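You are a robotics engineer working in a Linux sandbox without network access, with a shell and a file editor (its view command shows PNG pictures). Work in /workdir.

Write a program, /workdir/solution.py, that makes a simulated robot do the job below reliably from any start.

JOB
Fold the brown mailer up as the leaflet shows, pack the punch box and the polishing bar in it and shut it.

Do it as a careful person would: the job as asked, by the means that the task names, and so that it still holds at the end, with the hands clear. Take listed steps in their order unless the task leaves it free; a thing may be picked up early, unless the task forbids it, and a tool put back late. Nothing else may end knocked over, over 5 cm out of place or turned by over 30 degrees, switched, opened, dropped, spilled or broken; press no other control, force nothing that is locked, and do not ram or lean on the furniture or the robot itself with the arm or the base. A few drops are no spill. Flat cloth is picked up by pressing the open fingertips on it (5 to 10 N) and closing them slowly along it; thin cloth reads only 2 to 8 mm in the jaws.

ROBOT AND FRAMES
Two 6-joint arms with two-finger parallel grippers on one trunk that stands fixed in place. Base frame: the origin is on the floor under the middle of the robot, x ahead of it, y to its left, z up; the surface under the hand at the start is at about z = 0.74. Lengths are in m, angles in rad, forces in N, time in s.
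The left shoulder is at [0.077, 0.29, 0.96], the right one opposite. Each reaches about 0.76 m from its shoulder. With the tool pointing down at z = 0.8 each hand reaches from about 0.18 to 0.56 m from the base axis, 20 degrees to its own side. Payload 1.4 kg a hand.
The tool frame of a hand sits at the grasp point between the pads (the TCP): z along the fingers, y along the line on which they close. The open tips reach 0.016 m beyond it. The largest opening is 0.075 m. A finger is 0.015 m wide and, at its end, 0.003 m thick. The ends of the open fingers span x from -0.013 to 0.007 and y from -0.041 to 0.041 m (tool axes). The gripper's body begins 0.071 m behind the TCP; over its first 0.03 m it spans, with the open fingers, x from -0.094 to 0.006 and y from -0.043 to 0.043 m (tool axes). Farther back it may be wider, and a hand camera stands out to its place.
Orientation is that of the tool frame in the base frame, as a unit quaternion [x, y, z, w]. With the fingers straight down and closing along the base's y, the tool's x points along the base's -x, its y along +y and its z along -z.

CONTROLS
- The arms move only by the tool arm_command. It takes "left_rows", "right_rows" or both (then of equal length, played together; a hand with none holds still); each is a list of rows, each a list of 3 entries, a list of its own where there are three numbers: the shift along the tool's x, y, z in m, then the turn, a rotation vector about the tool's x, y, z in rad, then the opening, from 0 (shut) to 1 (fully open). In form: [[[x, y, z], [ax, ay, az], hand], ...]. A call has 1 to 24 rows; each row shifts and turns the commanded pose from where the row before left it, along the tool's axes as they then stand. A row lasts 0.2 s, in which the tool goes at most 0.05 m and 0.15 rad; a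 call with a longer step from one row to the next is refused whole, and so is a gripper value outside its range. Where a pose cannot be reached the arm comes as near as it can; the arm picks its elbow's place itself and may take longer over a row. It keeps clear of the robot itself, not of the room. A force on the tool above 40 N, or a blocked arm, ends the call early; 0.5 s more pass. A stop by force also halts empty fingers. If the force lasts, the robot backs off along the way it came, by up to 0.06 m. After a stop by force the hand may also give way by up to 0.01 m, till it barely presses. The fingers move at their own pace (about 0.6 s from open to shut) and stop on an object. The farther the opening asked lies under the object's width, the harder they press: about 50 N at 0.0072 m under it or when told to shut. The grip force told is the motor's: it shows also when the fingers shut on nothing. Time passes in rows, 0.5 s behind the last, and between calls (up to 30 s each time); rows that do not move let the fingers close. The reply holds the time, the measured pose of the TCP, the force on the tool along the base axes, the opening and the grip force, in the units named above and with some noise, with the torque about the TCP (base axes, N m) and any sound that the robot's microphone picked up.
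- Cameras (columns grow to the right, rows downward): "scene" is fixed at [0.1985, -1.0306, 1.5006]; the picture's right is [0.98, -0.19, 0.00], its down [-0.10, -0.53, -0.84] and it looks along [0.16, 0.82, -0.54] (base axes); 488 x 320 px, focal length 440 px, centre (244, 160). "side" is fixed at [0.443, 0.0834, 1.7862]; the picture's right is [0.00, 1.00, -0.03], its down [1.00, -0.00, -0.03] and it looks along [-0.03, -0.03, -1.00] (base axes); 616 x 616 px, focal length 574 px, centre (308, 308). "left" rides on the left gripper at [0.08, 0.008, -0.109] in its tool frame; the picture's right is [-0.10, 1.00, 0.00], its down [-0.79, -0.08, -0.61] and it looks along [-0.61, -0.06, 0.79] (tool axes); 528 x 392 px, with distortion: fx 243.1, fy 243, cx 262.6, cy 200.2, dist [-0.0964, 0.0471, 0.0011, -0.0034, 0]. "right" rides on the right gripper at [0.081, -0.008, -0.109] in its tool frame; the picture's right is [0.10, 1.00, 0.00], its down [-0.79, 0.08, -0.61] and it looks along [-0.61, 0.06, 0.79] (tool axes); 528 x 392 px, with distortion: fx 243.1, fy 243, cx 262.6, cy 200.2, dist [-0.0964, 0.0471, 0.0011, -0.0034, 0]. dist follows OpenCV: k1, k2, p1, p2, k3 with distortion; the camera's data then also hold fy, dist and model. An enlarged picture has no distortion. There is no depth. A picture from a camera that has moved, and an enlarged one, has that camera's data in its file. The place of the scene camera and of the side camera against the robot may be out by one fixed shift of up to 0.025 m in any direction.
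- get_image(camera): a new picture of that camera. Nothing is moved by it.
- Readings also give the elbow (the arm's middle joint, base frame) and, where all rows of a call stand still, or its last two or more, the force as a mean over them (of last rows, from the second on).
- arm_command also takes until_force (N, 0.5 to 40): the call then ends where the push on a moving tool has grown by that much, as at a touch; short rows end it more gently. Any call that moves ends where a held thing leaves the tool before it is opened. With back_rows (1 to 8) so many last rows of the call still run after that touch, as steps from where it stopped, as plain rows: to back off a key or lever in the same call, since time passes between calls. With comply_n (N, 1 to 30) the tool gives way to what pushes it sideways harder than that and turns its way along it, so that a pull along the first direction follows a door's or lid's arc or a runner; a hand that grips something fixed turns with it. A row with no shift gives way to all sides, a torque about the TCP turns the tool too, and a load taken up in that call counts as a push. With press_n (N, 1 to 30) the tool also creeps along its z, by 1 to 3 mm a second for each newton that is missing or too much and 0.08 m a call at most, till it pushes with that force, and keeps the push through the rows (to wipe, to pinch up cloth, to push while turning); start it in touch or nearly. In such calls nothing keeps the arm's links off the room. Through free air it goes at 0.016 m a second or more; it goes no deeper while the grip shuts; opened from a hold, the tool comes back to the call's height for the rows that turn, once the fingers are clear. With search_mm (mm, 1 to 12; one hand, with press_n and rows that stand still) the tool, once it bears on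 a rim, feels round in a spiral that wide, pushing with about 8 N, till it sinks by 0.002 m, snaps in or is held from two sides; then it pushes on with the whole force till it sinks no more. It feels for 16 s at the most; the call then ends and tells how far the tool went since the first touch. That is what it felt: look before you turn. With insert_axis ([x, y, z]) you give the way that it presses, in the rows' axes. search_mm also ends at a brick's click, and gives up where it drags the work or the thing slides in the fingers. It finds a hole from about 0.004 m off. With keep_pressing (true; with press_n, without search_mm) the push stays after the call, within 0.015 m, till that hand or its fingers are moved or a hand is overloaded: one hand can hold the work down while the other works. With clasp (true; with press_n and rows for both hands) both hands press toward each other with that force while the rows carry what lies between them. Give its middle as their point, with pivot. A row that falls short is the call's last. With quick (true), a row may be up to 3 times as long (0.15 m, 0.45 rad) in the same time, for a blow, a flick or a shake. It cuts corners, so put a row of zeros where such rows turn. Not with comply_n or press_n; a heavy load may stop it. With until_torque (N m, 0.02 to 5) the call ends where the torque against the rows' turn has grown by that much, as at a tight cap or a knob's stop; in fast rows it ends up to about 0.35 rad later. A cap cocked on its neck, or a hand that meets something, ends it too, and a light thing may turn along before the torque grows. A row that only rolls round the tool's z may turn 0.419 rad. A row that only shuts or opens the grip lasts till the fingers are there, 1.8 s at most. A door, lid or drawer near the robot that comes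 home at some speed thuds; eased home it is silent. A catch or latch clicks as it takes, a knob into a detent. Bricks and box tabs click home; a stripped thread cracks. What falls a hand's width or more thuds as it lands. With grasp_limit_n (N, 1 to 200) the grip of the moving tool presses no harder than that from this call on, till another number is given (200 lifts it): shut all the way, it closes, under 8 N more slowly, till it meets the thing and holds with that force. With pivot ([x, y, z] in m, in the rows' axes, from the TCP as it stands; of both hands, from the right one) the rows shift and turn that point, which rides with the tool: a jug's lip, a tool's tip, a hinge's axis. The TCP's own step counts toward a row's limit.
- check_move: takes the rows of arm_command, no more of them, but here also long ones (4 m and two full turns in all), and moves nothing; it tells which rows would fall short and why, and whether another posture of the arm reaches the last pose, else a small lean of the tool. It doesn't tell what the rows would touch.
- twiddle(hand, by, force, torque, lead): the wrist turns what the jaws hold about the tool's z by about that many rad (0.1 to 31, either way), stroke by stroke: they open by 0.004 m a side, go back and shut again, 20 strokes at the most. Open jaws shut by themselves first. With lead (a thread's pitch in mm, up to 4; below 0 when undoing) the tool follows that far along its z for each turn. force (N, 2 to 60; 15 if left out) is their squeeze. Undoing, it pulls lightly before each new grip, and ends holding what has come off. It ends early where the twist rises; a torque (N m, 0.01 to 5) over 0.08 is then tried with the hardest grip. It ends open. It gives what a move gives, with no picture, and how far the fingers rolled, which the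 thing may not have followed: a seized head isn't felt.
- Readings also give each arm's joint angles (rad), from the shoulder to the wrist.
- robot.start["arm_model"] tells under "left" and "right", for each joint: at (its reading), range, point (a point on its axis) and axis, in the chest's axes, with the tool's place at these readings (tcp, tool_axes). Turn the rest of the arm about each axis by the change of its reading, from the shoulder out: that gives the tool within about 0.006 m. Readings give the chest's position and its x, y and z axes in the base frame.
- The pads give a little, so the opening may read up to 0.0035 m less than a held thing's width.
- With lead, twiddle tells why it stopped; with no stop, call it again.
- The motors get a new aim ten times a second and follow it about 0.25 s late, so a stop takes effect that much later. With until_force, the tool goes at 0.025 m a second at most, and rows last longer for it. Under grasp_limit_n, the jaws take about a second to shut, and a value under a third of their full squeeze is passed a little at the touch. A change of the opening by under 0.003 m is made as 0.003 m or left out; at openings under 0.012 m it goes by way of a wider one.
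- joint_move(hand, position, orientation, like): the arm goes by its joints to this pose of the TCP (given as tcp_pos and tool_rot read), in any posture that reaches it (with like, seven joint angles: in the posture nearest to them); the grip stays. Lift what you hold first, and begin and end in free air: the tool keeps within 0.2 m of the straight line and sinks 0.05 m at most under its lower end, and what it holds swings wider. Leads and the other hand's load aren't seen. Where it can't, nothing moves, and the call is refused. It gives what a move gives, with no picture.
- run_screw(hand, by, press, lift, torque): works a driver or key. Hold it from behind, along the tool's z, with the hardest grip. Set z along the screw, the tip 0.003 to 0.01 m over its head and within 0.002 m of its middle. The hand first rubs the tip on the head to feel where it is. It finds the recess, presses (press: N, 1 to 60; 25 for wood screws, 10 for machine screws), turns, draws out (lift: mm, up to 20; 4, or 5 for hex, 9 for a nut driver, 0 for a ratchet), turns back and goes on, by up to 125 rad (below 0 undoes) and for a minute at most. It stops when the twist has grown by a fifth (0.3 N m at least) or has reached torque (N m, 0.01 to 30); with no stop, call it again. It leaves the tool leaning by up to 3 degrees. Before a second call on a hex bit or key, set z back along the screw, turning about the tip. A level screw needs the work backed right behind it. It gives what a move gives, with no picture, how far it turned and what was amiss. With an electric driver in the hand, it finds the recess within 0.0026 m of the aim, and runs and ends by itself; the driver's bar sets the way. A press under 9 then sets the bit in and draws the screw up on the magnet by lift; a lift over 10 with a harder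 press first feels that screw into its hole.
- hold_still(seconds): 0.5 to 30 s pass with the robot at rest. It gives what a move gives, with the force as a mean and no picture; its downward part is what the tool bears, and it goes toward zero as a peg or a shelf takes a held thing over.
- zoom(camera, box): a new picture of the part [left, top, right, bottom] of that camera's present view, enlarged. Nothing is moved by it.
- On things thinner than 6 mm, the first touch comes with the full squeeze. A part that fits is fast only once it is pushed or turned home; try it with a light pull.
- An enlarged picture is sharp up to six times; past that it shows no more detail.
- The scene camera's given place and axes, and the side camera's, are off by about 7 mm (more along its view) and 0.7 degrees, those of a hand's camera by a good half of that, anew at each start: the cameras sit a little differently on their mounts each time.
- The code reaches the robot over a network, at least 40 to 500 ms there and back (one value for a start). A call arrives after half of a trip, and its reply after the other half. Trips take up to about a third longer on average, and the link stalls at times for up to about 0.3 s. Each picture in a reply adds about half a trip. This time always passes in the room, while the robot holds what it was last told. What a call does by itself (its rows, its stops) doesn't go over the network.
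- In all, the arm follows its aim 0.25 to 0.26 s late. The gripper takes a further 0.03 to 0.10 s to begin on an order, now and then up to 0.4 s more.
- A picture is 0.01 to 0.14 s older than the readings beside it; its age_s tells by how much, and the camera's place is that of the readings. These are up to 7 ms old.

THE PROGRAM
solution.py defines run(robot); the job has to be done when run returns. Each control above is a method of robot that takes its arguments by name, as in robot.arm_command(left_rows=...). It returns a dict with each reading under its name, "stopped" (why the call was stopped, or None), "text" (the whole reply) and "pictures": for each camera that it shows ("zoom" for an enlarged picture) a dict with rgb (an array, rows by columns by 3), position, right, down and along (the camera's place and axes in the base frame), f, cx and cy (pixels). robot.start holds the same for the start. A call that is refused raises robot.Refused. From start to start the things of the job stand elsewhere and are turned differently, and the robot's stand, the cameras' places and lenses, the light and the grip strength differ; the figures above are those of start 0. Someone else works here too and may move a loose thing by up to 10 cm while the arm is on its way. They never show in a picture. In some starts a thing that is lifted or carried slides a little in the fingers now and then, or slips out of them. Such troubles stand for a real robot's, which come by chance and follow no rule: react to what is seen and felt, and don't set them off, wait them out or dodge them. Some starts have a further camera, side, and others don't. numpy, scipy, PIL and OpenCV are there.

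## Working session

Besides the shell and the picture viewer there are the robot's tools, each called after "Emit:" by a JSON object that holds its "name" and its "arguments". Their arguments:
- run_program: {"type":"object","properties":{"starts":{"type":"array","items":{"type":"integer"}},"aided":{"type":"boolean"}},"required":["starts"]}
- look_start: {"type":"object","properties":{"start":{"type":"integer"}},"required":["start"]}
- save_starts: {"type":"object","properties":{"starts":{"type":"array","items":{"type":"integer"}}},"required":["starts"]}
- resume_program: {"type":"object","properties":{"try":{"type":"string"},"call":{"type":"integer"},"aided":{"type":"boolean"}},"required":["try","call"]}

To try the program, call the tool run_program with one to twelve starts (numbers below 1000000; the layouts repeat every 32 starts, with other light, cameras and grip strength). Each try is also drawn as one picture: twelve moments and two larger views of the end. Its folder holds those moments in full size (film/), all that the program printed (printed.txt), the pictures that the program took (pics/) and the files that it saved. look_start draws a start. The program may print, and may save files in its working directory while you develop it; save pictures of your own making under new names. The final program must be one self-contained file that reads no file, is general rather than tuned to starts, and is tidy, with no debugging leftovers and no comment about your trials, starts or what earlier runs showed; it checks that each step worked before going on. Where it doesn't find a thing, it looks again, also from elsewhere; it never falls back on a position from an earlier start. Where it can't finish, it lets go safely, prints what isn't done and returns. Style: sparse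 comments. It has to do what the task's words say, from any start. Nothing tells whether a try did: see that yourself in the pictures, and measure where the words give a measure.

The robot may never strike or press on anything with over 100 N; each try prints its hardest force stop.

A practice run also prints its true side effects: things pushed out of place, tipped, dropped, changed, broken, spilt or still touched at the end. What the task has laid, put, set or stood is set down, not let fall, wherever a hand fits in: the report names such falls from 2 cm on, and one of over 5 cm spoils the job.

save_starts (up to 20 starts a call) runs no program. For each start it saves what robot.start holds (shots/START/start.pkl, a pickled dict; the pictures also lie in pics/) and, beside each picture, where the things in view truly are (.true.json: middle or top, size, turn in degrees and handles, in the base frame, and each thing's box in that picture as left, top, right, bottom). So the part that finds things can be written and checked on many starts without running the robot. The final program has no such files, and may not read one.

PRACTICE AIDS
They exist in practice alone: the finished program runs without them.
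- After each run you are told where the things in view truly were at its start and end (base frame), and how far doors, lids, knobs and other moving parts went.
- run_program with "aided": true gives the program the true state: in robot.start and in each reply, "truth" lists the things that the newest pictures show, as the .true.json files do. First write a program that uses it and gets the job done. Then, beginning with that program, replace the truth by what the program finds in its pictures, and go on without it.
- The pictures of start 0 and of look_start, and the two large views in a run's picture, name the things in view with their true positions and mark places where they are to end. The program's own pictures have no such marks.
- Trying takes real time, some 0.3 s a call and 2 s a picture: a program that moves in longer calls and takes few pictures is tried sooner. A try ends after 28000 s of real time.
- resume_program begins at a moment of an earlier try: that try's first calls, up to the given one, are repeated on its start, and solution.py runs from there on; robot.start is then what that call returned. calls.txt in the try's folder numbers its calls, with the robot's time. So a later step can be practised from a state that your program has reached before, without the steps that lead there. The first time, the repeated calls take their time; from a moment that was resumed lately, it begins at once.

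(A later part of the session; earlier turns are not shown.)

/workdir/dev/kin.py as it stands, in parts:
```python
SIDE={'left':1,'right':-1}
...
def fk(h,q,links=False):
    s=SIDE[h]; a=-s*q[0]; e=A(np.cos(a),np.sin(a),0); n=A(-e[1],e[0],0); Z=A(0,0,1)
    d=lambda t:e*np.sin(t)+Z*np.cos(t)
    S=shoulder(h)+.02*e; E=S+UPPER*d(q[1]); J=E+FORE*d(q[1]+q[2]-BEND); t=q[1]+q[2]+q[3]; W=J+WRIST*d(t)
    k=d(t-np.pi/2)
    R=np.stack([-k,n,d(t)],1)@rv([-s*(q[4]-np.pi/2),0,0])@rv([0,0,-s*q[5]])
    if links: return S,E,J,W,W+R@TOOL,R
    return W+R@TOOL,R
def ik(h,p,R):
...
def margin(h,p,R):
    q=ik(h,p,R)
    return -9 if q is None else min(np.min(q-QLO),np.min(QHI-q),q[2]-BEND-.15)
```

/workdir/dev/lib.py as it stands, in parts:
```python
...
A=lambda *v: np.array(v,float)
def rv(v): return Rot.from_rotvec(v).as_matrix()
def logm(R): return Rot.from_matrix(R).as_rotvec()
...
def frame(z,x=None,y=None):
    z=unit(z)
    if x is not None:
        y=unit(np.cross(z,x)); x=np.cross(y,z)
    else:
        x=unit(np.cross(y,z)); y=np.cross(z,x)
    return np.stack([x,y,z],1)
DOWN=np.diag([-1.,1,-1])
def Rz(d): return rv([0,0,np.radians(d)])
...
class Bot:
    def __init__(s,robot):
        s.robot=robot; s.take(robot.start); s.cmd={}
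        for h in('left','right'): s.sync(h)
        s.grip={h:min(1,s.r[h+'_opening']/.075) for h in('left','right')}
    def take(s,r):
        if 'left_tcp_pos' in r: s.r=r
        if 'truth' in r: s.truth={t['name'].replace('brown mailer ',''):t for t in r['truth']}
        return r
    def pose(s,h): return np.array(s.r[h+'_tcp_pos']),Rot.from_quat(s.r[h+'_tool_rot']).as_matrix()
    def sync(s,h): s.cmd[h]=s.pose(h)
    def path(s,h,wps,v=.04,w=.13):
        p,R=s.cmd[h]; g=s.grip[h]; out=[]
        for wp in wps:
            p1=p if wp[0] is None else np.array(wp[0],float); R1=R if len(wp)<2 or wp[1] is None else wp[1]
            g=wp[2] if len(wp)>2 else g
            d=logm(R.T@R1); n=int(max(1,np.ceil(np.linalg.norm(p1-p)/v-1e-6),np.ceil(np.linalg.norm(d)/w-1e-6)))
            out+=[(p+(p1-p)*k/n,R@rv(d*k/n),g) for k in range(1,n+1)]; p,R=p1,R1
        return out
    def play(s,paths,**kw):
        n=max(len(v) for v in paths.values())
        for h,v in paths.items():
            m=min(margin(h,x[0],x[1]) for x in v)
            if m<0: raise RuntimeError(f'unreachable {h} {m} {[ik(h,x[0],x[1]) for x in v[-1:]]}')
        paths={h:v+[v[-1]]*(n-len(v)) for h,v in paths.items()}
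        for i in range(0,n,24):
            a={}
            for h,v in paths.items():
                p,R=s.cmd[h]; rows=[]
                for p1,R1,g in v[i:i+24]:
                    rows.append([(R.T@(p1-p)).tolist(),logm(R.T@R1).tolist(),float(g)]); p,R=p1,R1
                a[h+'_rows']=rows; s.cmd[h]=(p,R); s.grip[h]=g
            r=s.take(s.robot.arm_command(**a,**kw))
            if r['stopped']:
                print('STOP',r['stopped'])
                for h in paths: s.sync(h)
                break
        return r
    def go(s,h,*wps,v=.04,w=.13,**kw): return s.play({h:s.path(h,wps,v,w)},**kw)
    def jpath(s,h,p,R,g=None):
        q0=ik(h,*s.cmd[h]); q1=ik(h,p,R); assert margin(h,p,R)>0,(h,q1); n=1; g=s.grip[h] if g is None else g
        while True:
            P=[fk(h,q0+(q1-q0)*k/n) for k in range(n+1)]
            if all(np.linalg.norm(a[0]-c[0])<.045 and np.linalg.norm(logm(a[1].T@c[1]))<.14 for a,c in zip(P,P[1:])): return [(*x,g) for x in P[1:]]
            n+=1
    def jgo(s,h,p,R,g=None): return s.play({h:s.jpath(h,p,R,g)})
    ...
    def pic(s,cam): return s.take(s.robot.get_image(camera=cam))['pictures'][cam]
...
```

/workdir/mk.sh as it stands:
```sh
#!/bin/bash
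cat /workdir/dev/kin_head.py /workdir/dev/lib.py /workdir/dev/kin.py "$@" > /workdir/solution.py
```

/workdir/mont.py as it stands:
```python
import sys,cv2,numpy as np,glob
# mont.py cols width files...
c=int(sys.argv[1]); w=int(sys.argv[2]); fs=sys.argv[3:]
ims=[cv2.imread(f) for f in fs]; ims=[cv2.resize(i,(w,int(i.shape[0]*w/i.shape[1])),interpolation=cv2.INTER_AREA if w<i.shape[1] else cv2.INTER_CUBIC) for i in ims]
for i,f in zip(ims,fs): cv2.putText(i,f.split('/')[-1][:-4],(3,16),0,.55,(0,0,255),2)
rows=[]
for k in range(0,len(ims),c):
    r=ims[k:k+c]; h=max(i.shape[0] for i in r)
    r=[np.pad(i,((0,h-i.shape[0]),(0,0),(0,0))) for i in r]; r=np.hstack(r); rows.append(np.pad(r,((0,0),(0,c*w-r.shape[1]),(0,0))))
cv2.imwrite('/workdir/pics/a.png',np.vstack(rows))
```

View /workdir/pics/a.png

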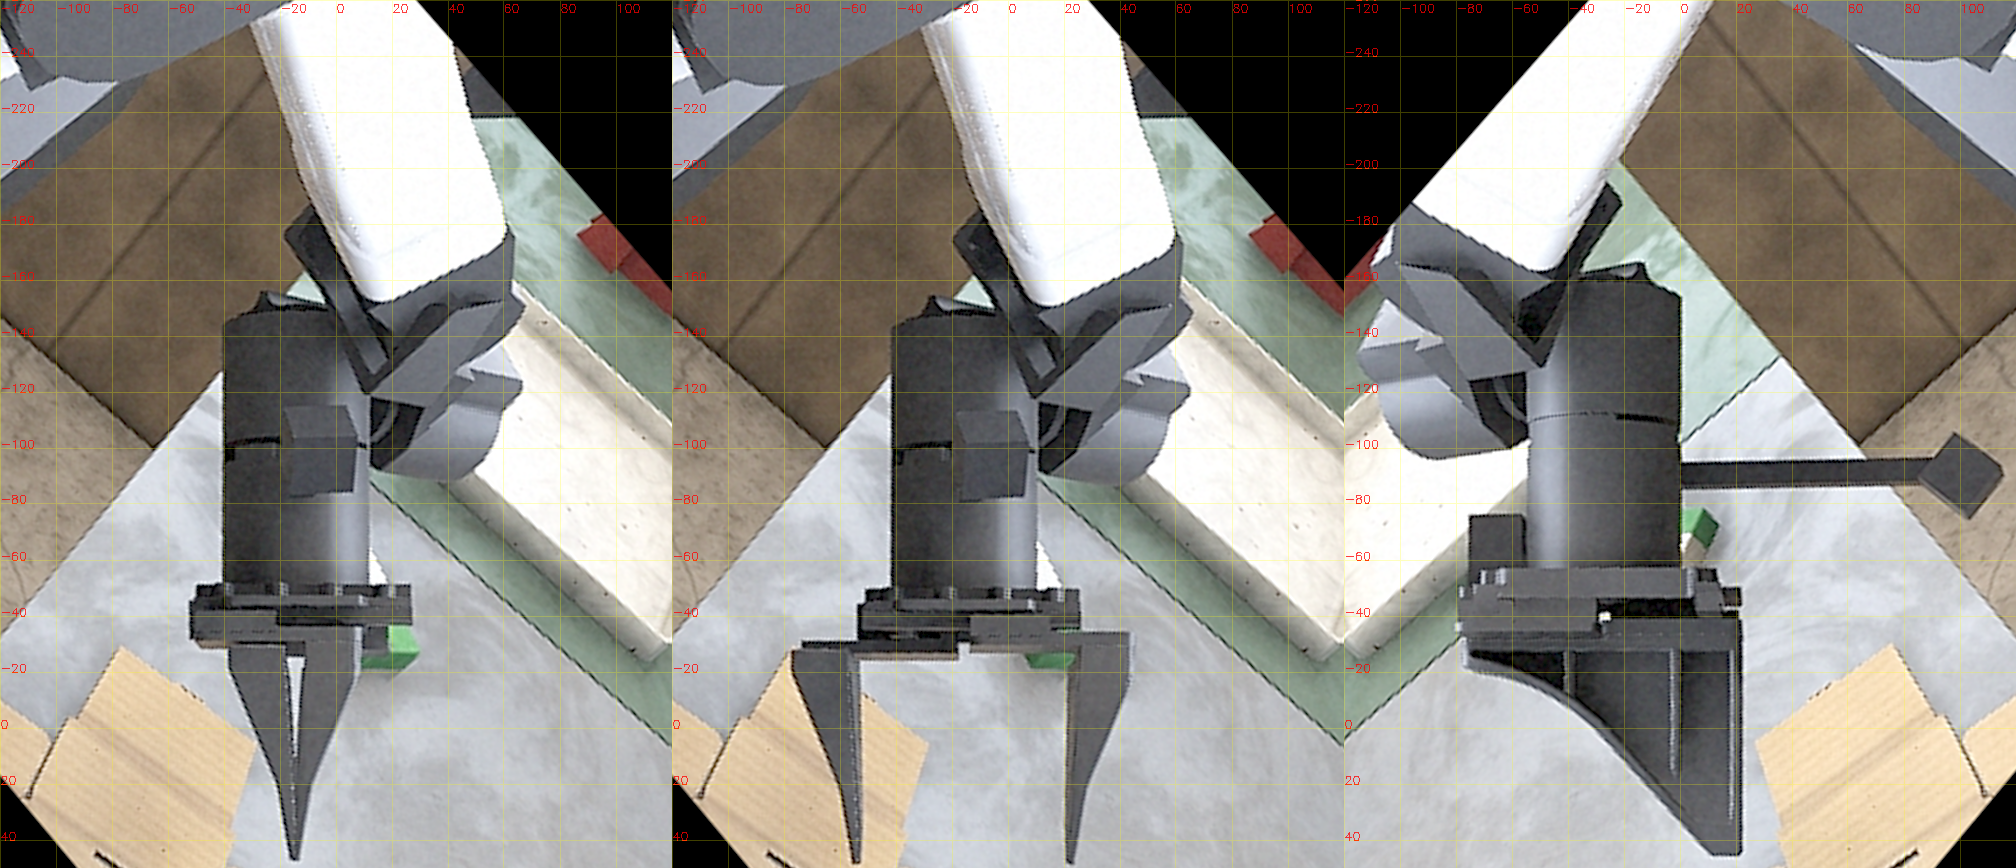

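```bash
cd /workdir
cat > dev/box.py <<'E'
class Box:
    def __init__(s,b):
        t=b.truth['brown mailer']; s.c=A(*t['centre'][:2],.74); s.R=Rz(t['yaw']); s.u,s.v,s.z=s.R.T
    def P(s,u,v,z): return s.c+s.R@A(u,v,z)/1e3
    def D(s,u,v,z): return s.R@A(u,v,z)
def tcp(tip,R,t=(0,0,.016)): return np.array(tip)-R@A(*t)
SHORT={'front wall':'F','back wall':'B','left front ear':'lfe','right front ear':'rfe','left back ear':'lbe','right back ear':'rbe','left outer wall':'lo','left wall top':'lt','left inner wall':'li','right outer wall':'ro','right wall top':'rt','right inner wall':'ri','lid':'lid','tuck flap':'tuck','left lid wing':'lw','right lid wing':'rw'}
def ang(b,tag='',hs=()):
    m=b.truth.get('brown mailer',{})
    s=f"{tag} t{b.r['time']} box {m.get('centre')} {m.get('yaw')} {m.get('tilt')} "+' '.join(f"{v}={b.truth[k]['now']:.0f}" for k,v in SHORT.items() if k in b.truth and abs(b.truth[k]['now'])>.6)
    for h in hs:
        p,R=b.pose(h); s+=f" | {h[0]} err {((p-b.cmd[h][0])*1e3).round(0)} F {b.r[h+'_contact_force']}"
    print(s)
E
cat > dev/e2.py <<'E'
def run(robot):
    b=Bot(robot); b.cams=robot.start['pictures']; B=Box(b)
    RL=frame(B.D(.5,0,-.87),x=-B.u); RR=frame(B.D(-.3,.55,-.8),x=B.u)
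    b.play({'left':b.jpath('left',tcp(B.P(-50,20,60),RL),RL,0),'right':b.jpath('right',tcp(B.P(40,-120,60),RR),RR,0)})
    b.pic('side'); ang(b,'start')
    b.play({'left':b.path('left',[(tcp(B.P(-50,20,-20),RL),)],v=.015),'right':b.path('right',[(tcp(B.P(40,-120,-6),RR),)],v=.015)}); ang(b,'down',SIDE)
    b.pic('right')
    b.go('right',(tcp(B.P(40,-98,-3),RR),),v=.005); ang(b,'push',SIDE)
    b.pic('right')
    for a in (5,10,20,30,45,60,75,90):
        t=np.radians(a)
        b.go('right',(tcp(B.P(40,-47.5-50*np.cos(t),1.5+50*np.sin(t)),RR),),v=.005); ang(b,a,SIDE)
        if a in(20,60): b.pic('right')
    b.go('right',(tcp(B.P(40,-100,90),RR),),v=.01); ang(b,'rel',SIDE)
    b.take(robot.hold_still(seconds=3)); b.pic('side'); ang(b,'rel3',SIDE)
E
./mk.sh dev/box.py dev/e2.py; cat > last.sh <<'E'
R=$(ls -d /workdir/runs/* | tail -1); echo $R; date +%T; cut -c1-${1:-220} $R/printed.txt
E
chmod +x last.sh
```

```text
(no output)
```

Emit:
{"name": "run_program", "arguments": {"starts": [15], "aided": true}}

```text
start 15: the program ran to its end; ended at 22 s after 19 calls; force stops 1, the hardest at 43 N; side effects: mailer is still touched; picture: runs/008_start15/film.png
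truly, at the start (base frame, m): brown mailer middle [0.432, 0.01, 0.741], turned -82.0 degrees; punch box middle [0.43, 0.319, 0.748], turned -140.0 degrees; brown mailer inside top [0.436, 0.011, 0.743], turned -82.0 degrees; polishing bar middle [0.533, -0.288, 0.748], turned -51.0 degrees; brown mailer left front ear middle [0.343, 0.093, 0.741], turned to -0.0 degrees (shut 90.0, open 0.0); brown mailer left outer wall middle [0.416, 0.117, 0.741], turned to -0.0 degrees (shut 90.0, open 0.0); brown mailer left wall top middle [0.411, 0.149, 0.741], turned to -0.0 degrees (shut 90.0, open 0.0); brown mailer left inner wall middle [0.407, 0.181, 0.741], turned to -0.0 degrees (shut 90.0, open 0.0); brown mailer front wall middle [0.356, -0.001, 0.741], turned to 0.0 degrees (shut 90.0, open 0.0); brown mailer left back ear middle [0.493, 0.116, 0.741], turned to 0.0 degrees (shut 90.0, open 0.0); brown mailer right front ear middle [0.372, -0.096, 0.741], turned to -0.0 degrees (shut 90.0, open 0.0); brown mailer back wall middle [0.509, 0.021, 0.741], turned to -0.0 degrees (shut 90.0, open 0.0); brown mailer right outer wall middle [0.448, -0.097, 0.741], turned to -0.0 degrees (shut 90.0, open 0.0); brown mailer left lid wing middle [0.57, 0.12, 0.741], turned to 0.0 degrees (shut 90.0, open 0.0); brown mailer right wall top middle [0.453, -0.129, 0.741], turned to -0.0 degrees (shut 90.0, open 0.0); brown mailer right back ear middle [0.521, -0.073, 0.741], turned to 0.0 degrees (shut 90.0, open 0.0)
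truly, at the end (base frame, m): brown mailer middle [0.435, 0.008, 0.742], turned -81.0 degrees; punch box middle [0.43, 0.319, 0.748], turned -140.0 degrees; brown mailer inside top [0.439, 0.008, 0.743], turned -81.0 degrees; polishing bar middle [0.533, -0.288, 0.748], turned -51.0 degrees; brown mailer left outer wall middle [0.419, 0.115, 0.742], turned to 0.0 degrees (shut 90.0, open 0.0); brown mailer left back ear middle [0.496, 0.113, 0.742], turned to 0.0 degrees (shut 90.0, open 0.0); brown mailer left wall top middle [0.414, 0.147, 0.742], turned to -0.0 degrees (shut 90.0, open 0.0); brown mailer back wall middle [0.512, 0.019, 0.742], turned to -0.0 degrees (shut 90.0, open 0.0); brown mailer left front ear middle [0.346, 0.091, 0.742], turned to 0.0 degrees (shut 90.0, open 0.0); brown mailer right front ear middle [0.375, -0.098, 0.742], turned to 0.0 degrees (shut 90.0, open 0.0); brown mailer front wall middle [0.359, -0.004, 0.742], turned to 0.1 degrees (shut 90.0, open 0.0); brown mailer left inner wall middle [0.41, 0.179, 0.742], turned to -0.0 degrees (shut 90.0, open 0.0); brown mailer left lid wing middle [0.573, 0.118, 0.742], turned to 0.0 degrees (shut 90.0, open 0.0); brown mailer lid middle [0.586, 0.031, 0.742], turned to 0.0 degrees (shut 90.0, open 0.0); brown mailer right outer wall middle [0.451, -0.099, 0.742], turned to 0.0 degrees (shut 90.0, open 0.0); brown mailer right back ear middle [0.524, -0.075, 0.742], turned to 0.0 degrees (shut 90.0, open 0.0)
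truly, parts that move: brown mailer left front ear turns from 90 (shut) to 0 (open) degrees: -0 at the start, -0 to -0 on the way, 0 at the end; brown mailer left outer wall turns from 90 (shut) to 0 (open) degrees: -0 at the start, -0 to -0 on the way, 0 at the end; brown mailer left wall top turns from 90 (shut) to 0 (open) degrees: -0 at the start, -0 to -0 on the way, -0 at the end; brown mailer left inner wall turns from 90 (shut) to 0 (open) degrees: -0 at the start, -0 to -0 on the way, -0 at the end; brown mailer front wall turns from 90 (shut) to 0 (open) degrees: 0 at the start, 0 to 0.1 on the way, 0.1 at the end; brown mailer left back ear turns from 90 (shut) to 0 (open) degrees: 0 at the start, 0 to 0 on the way, 0 at the end; brown mailer right front ear turns from 90 (shut) to 0 (open) degrees: -0 at the start, -0 to -0 on the way, 0 at the end; brown mailer back wall turns from 90 (shut) to 0 (open) degrees: -0 at the start, -0 to -0 on the way, -0 at the end
start t3.6 box [0.432, 0.01, 0.741] -82.0 0 
down t5.5 box [0.434, 0.009, 0.741] -82.0 0  | l err [ 3. -4. 23.] F [-4.2, 2.7, 12.7] | r err [ 1.  0. 11.] F [-8.1, -4.9, 16.8]
STOP stopped in row 5 (right hand): the force on the tool passed its limit at 43 N (the readings are from after the stop); the commanded pose is now the measured one
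push t7.4 box [0.435, 0.008, 0.742] -82.0 0  | l err [ 2. -5. 25.] F [2.0, -0.5, 1.1] | r err [0. 0. 0.] F [-2.1, -0.4, 1.8]
5 t8.9 box [0.435, 0.008, 0.742] -82.0 0  | l err [ 2. -5. 25.] F [0.8, -0.7, 0.7] | r err [-16.  -3.  -1.] F [-18.4, -5.1, 18.4]
10 t9.7 box [0.435, 0.008, 0.742] -82.0 0  | l err [ 2. -5. 25.] F [0.4, -0.3, 0.7] | r err [-16.  -4.  -4.] F [-11.6, -2.8, 10.9]
20 t10.7 box [0.435, 0.008, 0.742] -81.0 0  | l err [ 2. -5. 25.] F [1.0, -0.8, 1.1] | r err [-5. -3. -7.] F [-1.1, -0.8, -1.6]
30 t11.8 box [0.435, 0.008, 0.742] -81.0 0  | l err [ 2. -5. 25.] F [0.8, -0.1, 0.6] | r err [-3. -2. -8.] F [-1.4, 0.0, -1.0]
45 t13.0 box [0.435, 0.008, 0.742] -81.0 0  | l err [ 2. -5. 25.] F [0.7, 0.1, 0.7] | r err [-3. -2. -8.] F [-0.5, 0.0, -3.3]
60 t14.2 box [0.435, 0.008, 0.742] -81.0 0  | l err [ 2. -5. 25.] F [0.5, -0.6, 0.7] | r err [-2. -2. -9.] F [-0.3, 0.2, -1.9]
75 t15.4 box [0.435, 0.008, 0.742] -81.0 0  | l err [ 2. -5. 25.] F [0.6, -0.3, 0.3] | r err [-3. -2. -7.] F [-2.7, -1.6, 0.0]
90 t16.6 box [0.435, 0.008, 0.742] -81.0 0  | l err [ 2. -5. 25.] F [1.3, 0.5, -0.2] | r err [-2. -0. -4.] F [-2.0, -0.1, 0.2]
rel t18.6 box [0.435, 0.008, 0.742] -81.0 0  | l err [ 2. -5. 25.] F [1.3, -0.4, 1.2] | r err [ 2. -1. -6.] F [2.2, 2.4, -2.3]
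rel3 t22.2 box [0.435, 0.008, 0.742] -81.0 0  | l err [ 2. -5. 25.] F [0.7, 0.7, 0.1] | r err [ 1. -2. -6.] F [2.0, 1.3, -0.7]
```

```bash
cd /workdir; ./last.sh; R=$(ls -d runs/* | tail -1); python3 mont.py 4 480 $(ls $R/pics/*right.png | tail -4)
```

```text
/workdir/runs/008_start15
16:34:33
start t3.6 box [0.432, 0.01, 0.741] -82.0 0 
down t5.5 box [0.434, 0.009, 0.741] -82.0 0  | l err [ 3. -4. 23.] F [-4.2, 2.7, 12.7] | r err [ 1.  0. 11.] F [-8.1, -4.9, 16.8]
STOP stopped in row 5 (right hand): the force on the tool passed its limit at 43 N (the readings are from after the stop); the commanded pose is now the measured one
push t7.4 box [0.435, 0.008, 0.742] -82.0 0  | l err [ 2. -5. 25.] F [2.0, -0.5, 1.1] | r err [0. 0. 0.] F [-2.1, -0.4, 1.8]
5 t8.9 box [0.435, 0.008, 0.742] -82.0 0  | l err [ 2. -5. 25.] F [0.8, -0.7, 0.7] | r err [-16.  -3.  -1.] F [-18.4, -5.1, 18.4]
10 t9.7 box [0.435, 0.008, 0.742] -82.0 0  | l err [ 2. -5. 25.] F [0.4, -0.3, 0.7] | r err [-16.  -4.  -4.] F [-11.6, -2.8, 10.9]
20 t10.7 box [0.435, 0.008, 0.742] -81.0 0  | l err [ 2. -5. 25.] F [1.0, -0.8, 1.1] | r err [-5. -3. -7.] F [-1.1, -0.8, -1.6]
30 t11.8 box [0.435, 0.008, 0.742] -81.0 0  | l err [ 2. -5. 25.] F [0.8, -0.1, 0.6] | r err [-3. -2. -8.] F [-1.4, 0.0, -1.0]
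45 t13.0 box [0.435, 0.008, 0.742] -81.0 0  | l err [ 2. -5. 25.] F [0.7, 0.1, 0.7] | r err [-3. -2. -8.] F [-0.5, 0.0, -3.3]
60 t14.2 box [0.435, 0.008, 0.742] -81.0 0  | l err [ 2. -5. 25.] F [0.5, -0.6, 0.7] | r err [-2. -2. -9.] F [-0.3, 0.2, -1.9]
75 t15.4 box [0.435, 0.008, 0.742] -81.0 0  | l err [ 2. -5. 25.] F [0.6, -0.3, 0.3] | r err [-3. -2. -7.] F [-2.7, -1.6, 0.0]
90 t16.6 box [0.435, 0.008, 0.742] -81.0 0  | l err [ 2. -5. 25.] F [1.3, 0.5, -0.2] | r err [-2. -0. -4.] F [-2.0, -0.1, 0.2]
rel t18.6 box [0.435, 0.008, 0.742] -81.0 0  | l err [ 2. -5. 25.] F [1.3, -0.4, 1.2] | r err [ 2. -1. -6.] F [2.2, 2.4, -2.3]
rel3 t22.2 box [0.435, 0.008, 0.742] -81.0 0  | l err [ 2. -5. 25.] F [0.7, 0.7, 0.1] | r err [ 1. -2. -6.] F [2.0, 1.3, -0.7]
```

View /workdir/pics/a.png

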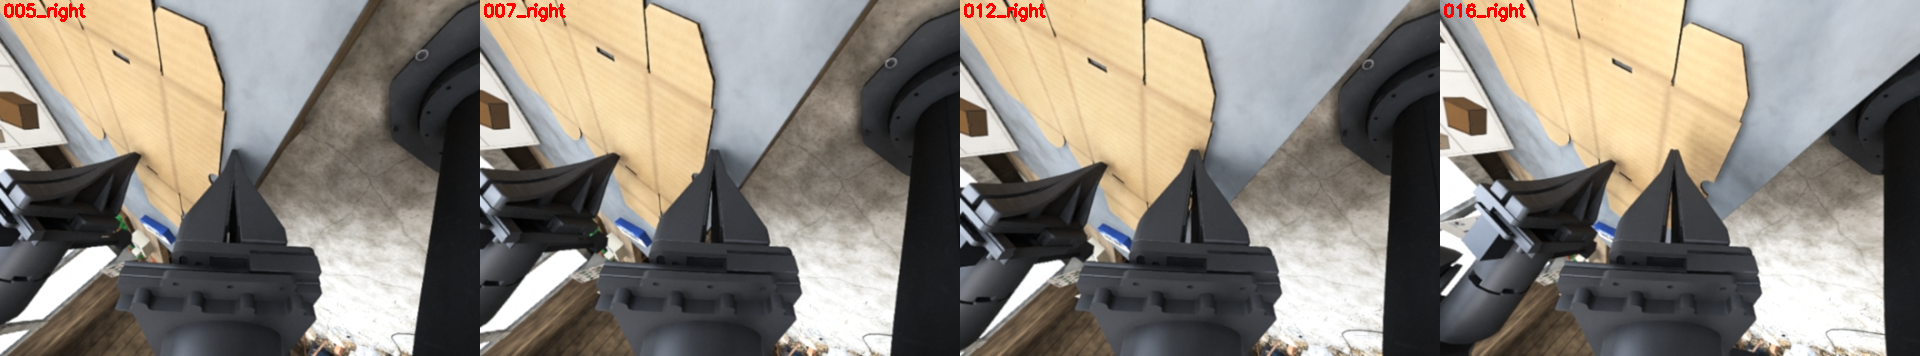

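```bash
cd /workdir; python3 - <<'E'
s=open('dev/lib.py').read()
s=s.replace("s.robot=robot; s.take(robot.start); s.cmd={}","s.robot=robot; s.log=[]; s.cmd={}; s.take(robot.start)")
s=s.replace("        if 'truth' in r: s.truth","        s.log.append(dict(cmd=dict(s.cmd),r={k:v for k,v in s.r.items() if k not in('pictures','text')},pics=r.get('pictures'),truth=r.get('truth')))\n        if 'truth' in r: s.truth")
s=s.replace("for h in paths: s.sync(h)","for h in s.cmd: s.sync(h)")
s+="    def save(s): pickle.dump(s.log,open('log.pkl','wb'))\n"
open('dev/lib.py','w').write(s)
E
cat > dev/e3.py <<'E'
def run(robot):
    b=Bot(robot); b.cams=robot.start['pictures']; B=Box(b); rng=np.random.default_rng(1)
    for h in SIDE:
        s=SIDE[h]; o='left' if h=='right' else 'right'
        b.jgo(o,A(.25,-.45*s,1.0),DOWN,0)
        poses=[]
        while len(poses)<20:
            p=A(rng.uniform(.33,.53),s*rng.uniform(-.08,.2),rng.uniform(.80,.88))
            t=rng.normal(size=2)*.4
            if np.linalg.norm(t)>.75: continue
            R=rv([*t,0])@Rz(rng.uniform(-180,180))@DOWN
            cam=p+R@A(.08,0,-.109); d=R@A(-.61,0,.79); hit=cam+d*(.74-cam[2])/min(d[2],-.01)
            if margin(h,p,R)>.15 and d[2]<-.5 and np.linalg.norm(hit-B.P(0,30,0))<.11: poses.append((p,R))
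        q=ik(h,*b.cmd[h])
        while poses:
            i=int(np.argmin([np.abs(ik(h,*x)-q).sum() for x in poses])); p,R=poses.pop(i); q=ik(h,p,R)
            path=b.jpath(h,p,R,0)
            lift=max(0,.79-min(x[0][2] for x in path))
            if lift>0: path=[(x[0]+A(0,0,lift*min(1,(k+1)/2)),x[1],0) for k,x in enumerate(path)]+[(p,R,0)]
            b.play({h:path+[path[-1]]}); b.pic(h)
        for R in (DOWN,frame(B.D(.5*s,0,-.87),x=-s*B.u),frame(B.D(.3*s,.5,-.8),x=-s*B.u)):
            b.jgo(h,tcp(B.P(-30*s,0,60),R),R,0)
            for dv,z in ((0,20),(0,8),(0,0),(0,-8),(0,-16),(5,-16),(-5,-16),(0,-8),(0,0),(0,8),(0,20)):
                b.go(h,(tcp(B.P(-30*s,dv,z),R),),v=.01); b.pic(h)
            b.go(h,(tcp(B.P(-30*s,0,60),R),))
    b.save()
E
./mk.sh dev/box.py dev/e3.py
```

```text
(no output)
```

Emit:
{"name": "run_program", "arguments": {"starts": [15], "aided": true}}

```text
start 15: the program ran to its end; ended at 170 s after 226 calls; force stops 0; side effects: none; picture: runs/009_start15/film.png
truly, at the start (base frame, m): brown mailer middle [0.432, 0.01, 0.741], turned -82.0 degrees; punch box middle [0.43, 0.319, 0.748], turned -140.0 degrees; brown mailer inside top [0.436, 0.011, 0.743], turned -82.0 degrees; polishing bar middle [0.533, -0.288, 0.748], turned -51.0 degrees; brown mailer left front ear middle [0.343, 0.093, 0.741], turned to -0.0 degrees (shut 90.0, open 0.0); brown mailer left outer wall middle [0.416, 0.117, 0.741], turned to -0.0 degrees (shut 90.0, open 0.0); brown mailer left wall top middle [0.411, 0.149, 0.741], turned to -0.0 degrees (shut 90.0, open 0.0); brown mailer left inner wall middle [0.407, 0.181, 0.741], turned to -0.0 degrees (shut 90.0, open 0.0); brown mailer front wall middle [0.356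, -0.001, 0.741], turned to 0.0 degrees (shut 90.0, open 0.0); brown mailer left back ear middle [0.493, 0.116, 0.741], turned to 0.0 degrees (shut 90.0, open 0.0); brown mailer right front ear middle [0.372, -0.096, 0.741], turned to -0.0 degrees (shut 90.0, open 0.0); brown mailer back wall middle [0.509, 0.021, 0.741], turned to -0.0 degrees (shut 90.0, open 0.0); brown mailer right outer wall middle [0.448, -0.097, 0.741], turned to -0.0 degrees (shut 90.0, open 0.0); brown mailer left lid wing middle [0.57, 0.12, 0.741], turned to 0.0 degrees (shut 90.0, open 0.0); brown mailer right wall top middle [0.453, -0.129, 0.741], turned to -0.0 degrees (shut 90.0, open 0.0); brown mailer right back ear middle [0.521, -0.073, 0.741], turned to 0.0 degrees (shut 90.0, open 0.0)
truly, at the end (base frame, m): brown mailer middle [0.455, 0.011, 0.742], turned -81.0 degrees; punch box middle [0.43, 0.319, 0.748], turned -140.0 degrees; brown mailer inside top [0.459, 0.011, 0.743], turned -81.0 degrees; polishing bar middle [0.533, -0.288, 0.748], turned -51.0 degrees; brown mailer front wall middle [0.379, -0.001, 0.742], turned to 0.1 degrees (shut 90.0, open 0.0); brown mailer right front ear middle [0.395, -0.095, 0.742], turned to 0.0 degrees (shut 90.0, open 0.0); brown mailer right outer wall middle [0.471, -0.096, 0.742], turned to 0.0 degrees (shut 90.0, open 0.0); brown mailer right wall top middle [0.476, -0.129, 0.742], turned to 0.0 degrees (shut 90.0, open 0.0); brown mailer back wall middle [0.531, 0.022, 0.741], turned to -0.0 degrees (shut 90.0, open 0.0); brown mailer right back ear middle [0.544, -0.073, 0.742], turned to 0.1 degrees (shut 90.0, open 0.0); brown mailer right inner wall middle [0.481, -0.16, 0.742], turned to 0.0 degrees (shut 90.0, open 0.0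); brown mailer left front ear middle [0.366, 0.094, 0.742], turned to 0.0 degrees (shut 90.0, open 0.0); brown mailer left outer wall middle [0.439, 0.118, 0.742], turned to 0.0 degrees (shut 90.0, open 0.0); brown mailer left back ear middle [0.516, 0.116, 0.742], turned to 0.1 degrees (shut 90.0, open 0.0); brown mailer left wall top middle [0.434, 0.15, 0.742], turned to 0.0 degrees (shut 90.0, open 0.0); brown mailer lid middle [0.606, 0.033, 0.742], turned to 0.0 degrees (shut 90.0, open 0.0)
truly, parts that move: brown mailer left front ear turns from 90 (shut) to 0 (open) degrees: -0 at the start, -0 to -0 on the way, 0 at the end; brown mailer left outer wall turns from 90 (shut) to 0 (open) degrees: -0 at the start, -0 to -0 on the way, 0 at the end; brown mailer left wall top turns from 90 (shut) to 0 (open) degrees: -0 at the start, -0 to -0 on the way, 0 at the end; brown mailer left inner wall turns from 90 (shut) to 0 (open) degrees: -0 at the start, -0 to -0 on the way, -0 at the end; brown mailer front wall turns from 90 (shut) to 0 (open) degrees: 0 at the start, 0 to 0.1 on the way, 0.1 at the end; brown mailer left back ear turns from 90 (shut) to 0 (open) degrees: 0 at the start, 0 to 0.1 on the way, 0.1 at the end; brown mailer right front ear turns from 90 (shut) to 0 (open) degrees: -0 at the start, -0 to -0 on the way, 0 at the end; brown mailer back wall turns from 90 (shut) to 0 (open) degrees: -0 at the start, -0 to -0 on the way, -0 at the end
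```

```bash
cd /workdir; ./last.sh; R=$(ls -d runs/* | tail -1); ls -la $R; python3 mont.py 5 380 $(ls $R/pics/*left.png | awk 'NR%4==2' | head -15)
```

```text
/workdir/runs/009_start15
16:42:11
total 69680
drwxr-xr-x 4 agent agent     4096 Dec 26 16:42 .
drwxr-xr-x 8 agent agent     4096 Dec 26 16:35 ..
-rw-r--r-- 1 agent agent     4969 Jan  1  1970 calls.txt
drwxr-xr-x 2 agent agent     4096 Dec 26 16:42 film
-rw-r--r-- 1 agent agent  1672437 Jan  1  1970 film.png
-rw-r--r-- 1 agent agent 69635316 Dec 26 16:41 log.pkl
drwxr-xr-x 2 agent agent    12288 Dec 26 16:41 pics
-rw-r--r-- 1 agent agent        0 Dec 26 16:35 printed.txt
-rw-r--r-- 1 agent agent     7829 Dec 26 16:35 solution.py
```

View /workdir/pics/a.png

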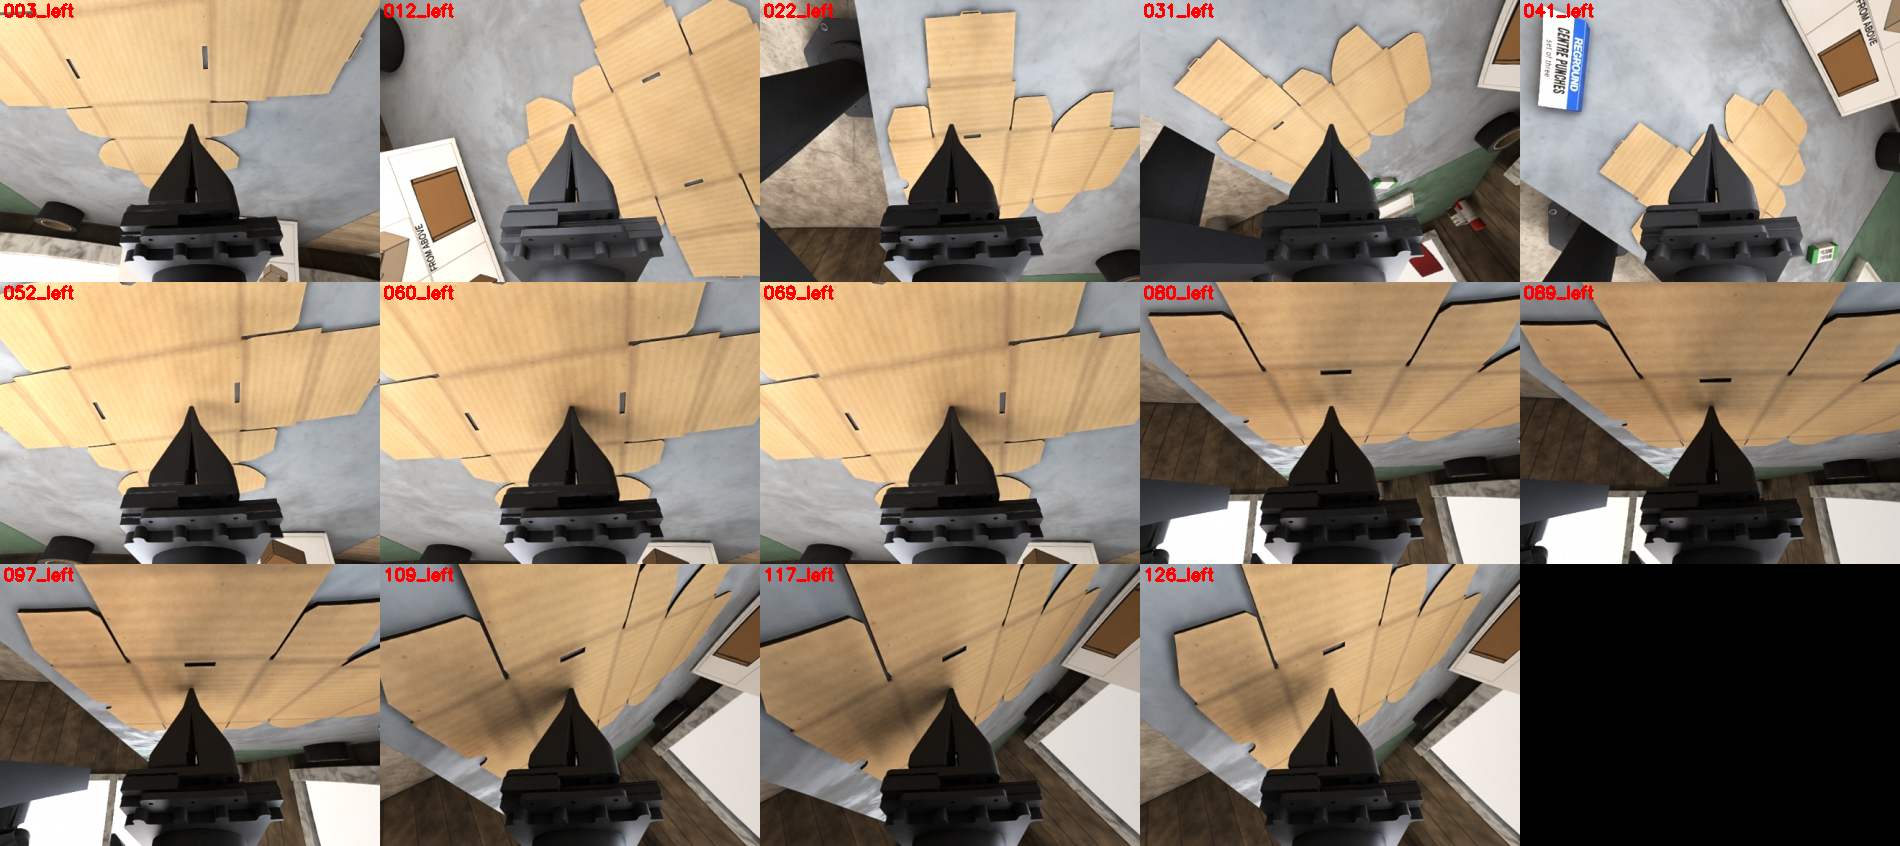

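```bash
cd /workdir; cat >> dev/kin.py <<'E'
def jac(h,q):
    p,R=fk(h,q); J=np.zeros((6,6))
    for i in range(6):
        d=np.zeros(6); d[i]=1e-5; p1,R1=fk(h,q+d); J[:3,i]=(p1-p)/1e-5; J[3:,i]=logm(R1@R.T)/1e-5
    return J
E
cat > t.py <<'E'
exec(open('dev/lib.py').read()); exec(open('dev/kin.py').read())
L=pickle.load(open('runs/009_start15/log.pkl','rb'))
for h in SIDE:
    rows=[]
    for k,e in enumerate(L):
        if not e['cmd'] or not e['pics'] or h not in e['pics']: continue
        r=e['r']; p=np.array(r[h+'_tcp_pos']); R=Rot.from_quat(r[h+'_tool_rot']).as_matrix()
        q=np.delete(r[h+'_joint angles'],2); qc=ik(h,*e['cmd'][h]); J=jac(h,q)
        tau=J.T@np.r_[r[h+'_contact_force'],r[h+'_torque']]
        rows.append(np.r_[(qc-q)*1000,tau])
        if h=='left': print(k,((qc-q)*1000).round(0),tau.round(2),((p-e['cmd'][h][0])*1e3).round(1),r[h+'_contact_force'])
    rows=np.array(rows)
    for j in range(6):
        a=np.polyfit(rows[:,j]/1000,rows[:,6+j],1); print(h,j,a,np.std(rows[:,6+j]-np.polyval(a,rows[:,j]/1000)).round(3), 'free dq',np.abs(rows[:20,j]).mean().round(1))
E
python3 t.py
```

```text
3 [ -2.  -3.   9. -13.  -3.  -5.] [ 0.83  1.76  3.91  3.04 -0.25 -0.18] [-1.3 -0.3  0.9] [-11.6, 4.2, 0.2]
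5 [-3.  3.  4. -2. -5.  4.] [ 0.52  0.46  1.16  1.01 -0.1  -0.12] [ 0.2 -0.3  2.1] [-4.2, 1.2, 0.5]
7 [ 2. -6. -9. 13.  9. -4.] [ 0.16  0.47  0.03 -0.3  -0.13  0.06] [-0.4 -0.8 -5.1] [0.5, -0.8, -1.4]
9 [ 3.  8. -6. -3. -7. -0.] [ 0.38  0.6   0.74  0.61 -0.06 -0.11] [0.8 2.8 1.5] [-2.2, 1.1, -0.4]
11 [ -2. -10.  12.  -9.  -6.  -0.] [-1.86 -1.08 -3.21 -2.41  0.73  0.53] [ 0.  -0.6 -3.3] [12.7, -4.5, -0.7]
13 [-3. -9.  2.  1. -5. -5.] [ 0.09 -0.06 -0.24 -0.19 -0.01  0.04] [-0.3 -0.9 -3.1] [0.7, -0.6, -0.2]
15 [ 1.  7. -2.  7.  5. -4.] [-0.23  0.26  0.6   0.43  0.11  0.  ] [ 1.4 -1.8  2.2] [-1.2, 1.7, 0.1]
17 [ -0. -12.  10.  -5.   4.   1.] [ 0.4  -0.11 -0.63 -0.55 -0.16  0.02] [ 0.3 -0.6 -2.1] [1.5, -1.9, -0.5]
19 [ 5. -5. -1.  3.  4. -4.] [ 0.77 -0.58 -3.   -2.4  -0.19 -0.23] [ 0.2  1.8 -2.4] [7.5, -6.7, -2.4]
21 [ 4.  0. -1. -1.  1. -1.] [-0.03 -0.04  0.53  0.47 -0.04  0.14] [ 0.7  1.4 -0.1] [-2.0, 1.3, 0.8]
23 [-0.  5.  2.  5.  3. -3.] [ 0.95 -0.44 -1.26 -0.79 -0.2  -0.13] [ 0.6 -1.3  1.8] [1.4, -4.4, -0.1]
25 [-1.  8. -4. -3. -4. -6.] [-0.96  0.46  1.04  0.73  0.28  0.2 ] [-0.8  0.3  4. ] [-1.9, 3.3, -0.1]
27 [-5. -7.  2.  6. -4.  1.] [ 0.24  0.24  0.11 -0.05 -0.06 -0.02] [ 0.5 -1.7 -2.3] [-0.1, -0.5, -0.7]
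29 [ 3. -6.  8. -3. -7.  8.] [-0.32 -0.09 -0.79 -0.6   0.15 -0.09] [ 2.5  1.5 -0.3] [2.8, -0.4, -0.5]
31 [-4.  4. -2. -6.  3.  2.] [-0.08  0.35  1.04  0.71 -0.    0.08] [-2.1 -1.5  0.9] [-2.9, 1.1, 0.2]
33 [  0.   9. -13.   6.   1.  -6.] [-0.07 -1.14 -0.14  0.38  0.12  0.03] [-1.8  0.7  0.8] [-2.1, 1.1, 3.2]
35 [ 2. -6.  4. -7.  8. -6.] [ 0.33 -0.13 -0.88 -0.5  -0.2  -0.11] [-0.5  0.6 -2.6] [2.5, -1.6, -0.4]
37 [ 2. -7. 22. -7. -2.  1.] [-0.05 -0.79 -0.51 -0.1   0.21 -0.07] [ 3.  -0.7  2.1] [0.8, -0.5, 1.6]
39 [-4.  0. -3.  7. -7. -5.] [-0.21 -0.09 -0.44 -0.43  0.09 -0.03] [-0.2  0.1 -1.5] [1.9, 0.0, -0.5]
41 [ 1. -7.  0. -3.  3. -1.] [-0.17  0.42  0.18 -0.09  0.08 -0.05] [-1.7  0.4 -2.4] [0.1, 0.4, -1.1]
44 [ 4.  1. 10. -7.  5.  2.] [ 0.29  0.97  2.45  2.14 -0.12 -0.18] [ 1.8 -0.7  3.1] [-7.4, 4.4, 1.4]
46 [-0.  4. 10. -6.  5.  2.] [-0.08 -0.37 -0.05  0.17 -0.02 -0.05] [ 1.6 -1.6  4.2] [-0.3, 0.5, 1.1]
48 [-0.  2. 14. -8.  5. -0.] [ 0.03 -1.29 -1.15 -0.49 -0.14  0.05] [ 2.  -1.8  4.2] [1.9, -1.4, 1.9]
50 [  5.  16.  19. -27.   5.   2.] [-0.18 -2.91 -1.25  0.42 -0.11  0.06] [ 2.8 -0.2 11.6] [0.0, 0.3, 7.1]
52 [  4.  31.  22. -44.   5.   2.] [ 0.29 -2.36 -0.73  0.57 -0.21  0.06] [ 2.8 -0.6 19.6] [-1.8, 0.3, 6.1]
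54 [ -2.  31.  18. -54.   5.  -3.] [ 0.11 -0.92  1.83  2.58 -0.04 -0.22] [-1.9 -1.1 19.6] [-8.2, 5.4, 6.6]
56 [  7.  31.  29. -40.   5.   9.] [-0.99 -3.77 -3.55 -1.58  0.05  0.08] [ 6.5 -1.6 19.9] [7.6, -2.6, 5.4]
58 [  2.  18.  17. -25.   5.   2.] [ 0.11 -0.03  2.15  2.36 -0.02 -0.25] [ 1.8 -1.6 11.7] [-7.7, 5.2, 4.3]
60 [ 2.  4. 12. -8.  5.  2.] [ 0.52  1.4   3.15  2.59 -0.16 -0.25] [ 1.9 -1.4  4.2] [-9.4, 5.3, 1.6]
62 [ 2. -9.  7.  4.  5.  2.] [-0.26  0.64  0.12 -0.28  0.11  0.  ] [ 1.1 -0.5 -2.4] [0.8, 0.1, -1.9]
64 [  4. -13.  -2.   5.   5.   4.] [-0.21  0.76 -0.16 -0.66  0.09  0.02] [-0.7  1.5 -5.7] [2.0, -0.8, -2.8]
68 [-6.  6.  6. -2. -6. -7.] [ 0.08 -1.24 -0.75 -0.1  -0.13  0.01] [ 1.3 -3.   3.6] [0.1, -0.2, 3.1]
70 [-6.  6.  4. -1. -6. -5.] [ 0.07 -0.79 -0.76 -0.28 -0.06 -0.02] [ 1. -2.  3.] [0.9, -0.8, 1.5]
72 [-6.  8.  4. -2. -6. -5.] [ 0.07 -0.66  0.35  0.44 -0.04  0.05] [ 1.3 -2.5  4.4] [-2.3, 1.4, 2.7]
74 [ -4.  28.   7. -23.  -2.  -7.] [ 0.04 -2.06 -0.59  0.21 -0.11  0.03] [ 1.4 -2.7 12.1] [-1.8, 1.2, 5.9]
76 [ -4.  46.   9. -44.  -1.  -7.] [ 0.07 -3.56 -0.86  0.45 -0.29  0.09] [ 1.6 -2.6 19.7] [-3.6, 2.4, 10.4]
78 [ -2.  48.   4. -43.  15. -12.] [ 0.8  -3.01  1.27  1.89 -0.67  0.39] [-1.2 -3.3 19.6] [-9.9, 4.6, 12.1]
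80 [  7.  40.  16. -26.  18.  -8.] [-0.91 -4.14 -2.62 -0.66 -0.1  -0.07] [ 7.  -3.9 20. ] [1.8, 1.4, 9.5]
82 [ -1.  30.  -5.   3.  15. -12.] [-0.17 -0.98  0.94  0.97 -0.11  0.18] [ 2.2 -4.4 12.2] [-4.3, 3.4, 4.8]
84 [ 1. 11. -6. 20. 15. -9.] [-0.05 -0.06 -0.84 -0.63 -0.04 -0.08] [ 2.3 -4.1  4.9] [2.4, -1.5, -1.3]
86 [ 1. -6. -7. 17. 13. -5.] [-0.62  1.05 -0.49 -0.78  0.29 -0.2 ] [-1.2 -1.4 -2.6] [3.8, -0.9, -4.6]
88 [ 1. -6. -8.  9.  6. -5.] [-0.43  0.32 -1.46 -1.28  0.21 -0.21] [-2.1  0.5 -3.5] [5.2, -2.5, -3.6]
92 [ 1.  3.  2.  2.  1. -2.] [-0.57 -0.35  0.87  0.57  0.36  0.03] [ 1.7 -0.6  1.9] [-2.2, 3.1, 2.7]
94 [ 2.  1.  4.  3.  1. -2.] [-0.24 -0.42 -0.12 -0.01  0.14 -0.01] [ 1.8 -0.4  1.6] [0.0, 0.6, 1.3]
96 [ 2.  9.  2.  5. -1. -2.] [ 0.15 -1.24 -0.68 -0.27  0.1  -0.06] [ 3.4 -1.6  5.4] [-0.4, -0.1, 3.1]
98 [ 1. 24.  4. 13. -8. -1.] [-0.3  -1.31  0.21  0.22  0.47 -0.08] [ 6.7 -4.6 12.6] [-2.4, 2.5, 4.9]
100 [ -1.  33.   9.  18. -19.   6.] [-0.34 -2.57 -0.1   0.05  0.64 -0.09] [11.8 -7.4 19.6] [-3.7, 3.6, 8.4]
102 [ -8.  31.   9.  22. -25.   6.] [ 0.55 -1.78  0.2   0.16  0.26 -0.01] [10.4 -9.4 19.5] [-4.6, 1.8, 6.2]
104 [  5.  22.  19.  42. -21.  15.] [-0.47 -1.18 -1.46 -0.66  0.19 -0.28] [18.5 -9.8 20.3] [3.2, -0.7, 1.6]
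106 [ -1.   3.  12.  58. -22.  10.] [-0.29  0.01  0.01 -0.06  0.17  0.02] [14.  -9.  12.3] [0.2, 0.5, -0.2]
108 [ -1.  -5.  11.  32. -20.   6.] [ 0.23 -0.07 -0.87 -0.54 -0.13  0.  ] [ 8.3 -4.5  5.3] [1.8, -2.0, -1.5]
110 [  1. -13.  12.   2. -13.   8.] [ 0.    2.38  1.46  0.52 -0.25  0.13] [ 2.9  0.6 -1.6] [-0.2, 0.1, -5.9]
112 [  1. -11.   8.   2. -10.   6.] [ 0.35  0.65 -0.01 -0.16 -0.22  0.09] [ 2.5  0.5 -1.3] [0.4, -1.4, -2.5]
left 0 [-31.7617  -0.0261] 0.476 free dq 2.3
left 1 [-66.472   -0.0492] 0.833 free dq 6.2
left 2 [-23.3198   0.0352] 1.385 free dq 5.8
left 3 [-18.0518   0.0897] 1.015 free dq 5.5
left 4 [-8.6214  0.0045] 0.218 free dq 4.5
left 5 [-5.1543 -0.0198] 0.144 free dq 3.4
right 0 [-15.8186   0.0692] 0.435 free dq 3.4
right 1 [-60.0401  -0.0146] 1.118 free dq 7.6
right 2 [-71.3071  -0.043 ] 1.569 free dq 8.4
right 3 [-7.0713  0.0604] 1.332 free dq 6.8
right 4 [-8.0859 -0.0393] 0.184 free dq 3.5
right 5 [-5.0208 -0.0051] 0.158 free dq 3.7
```

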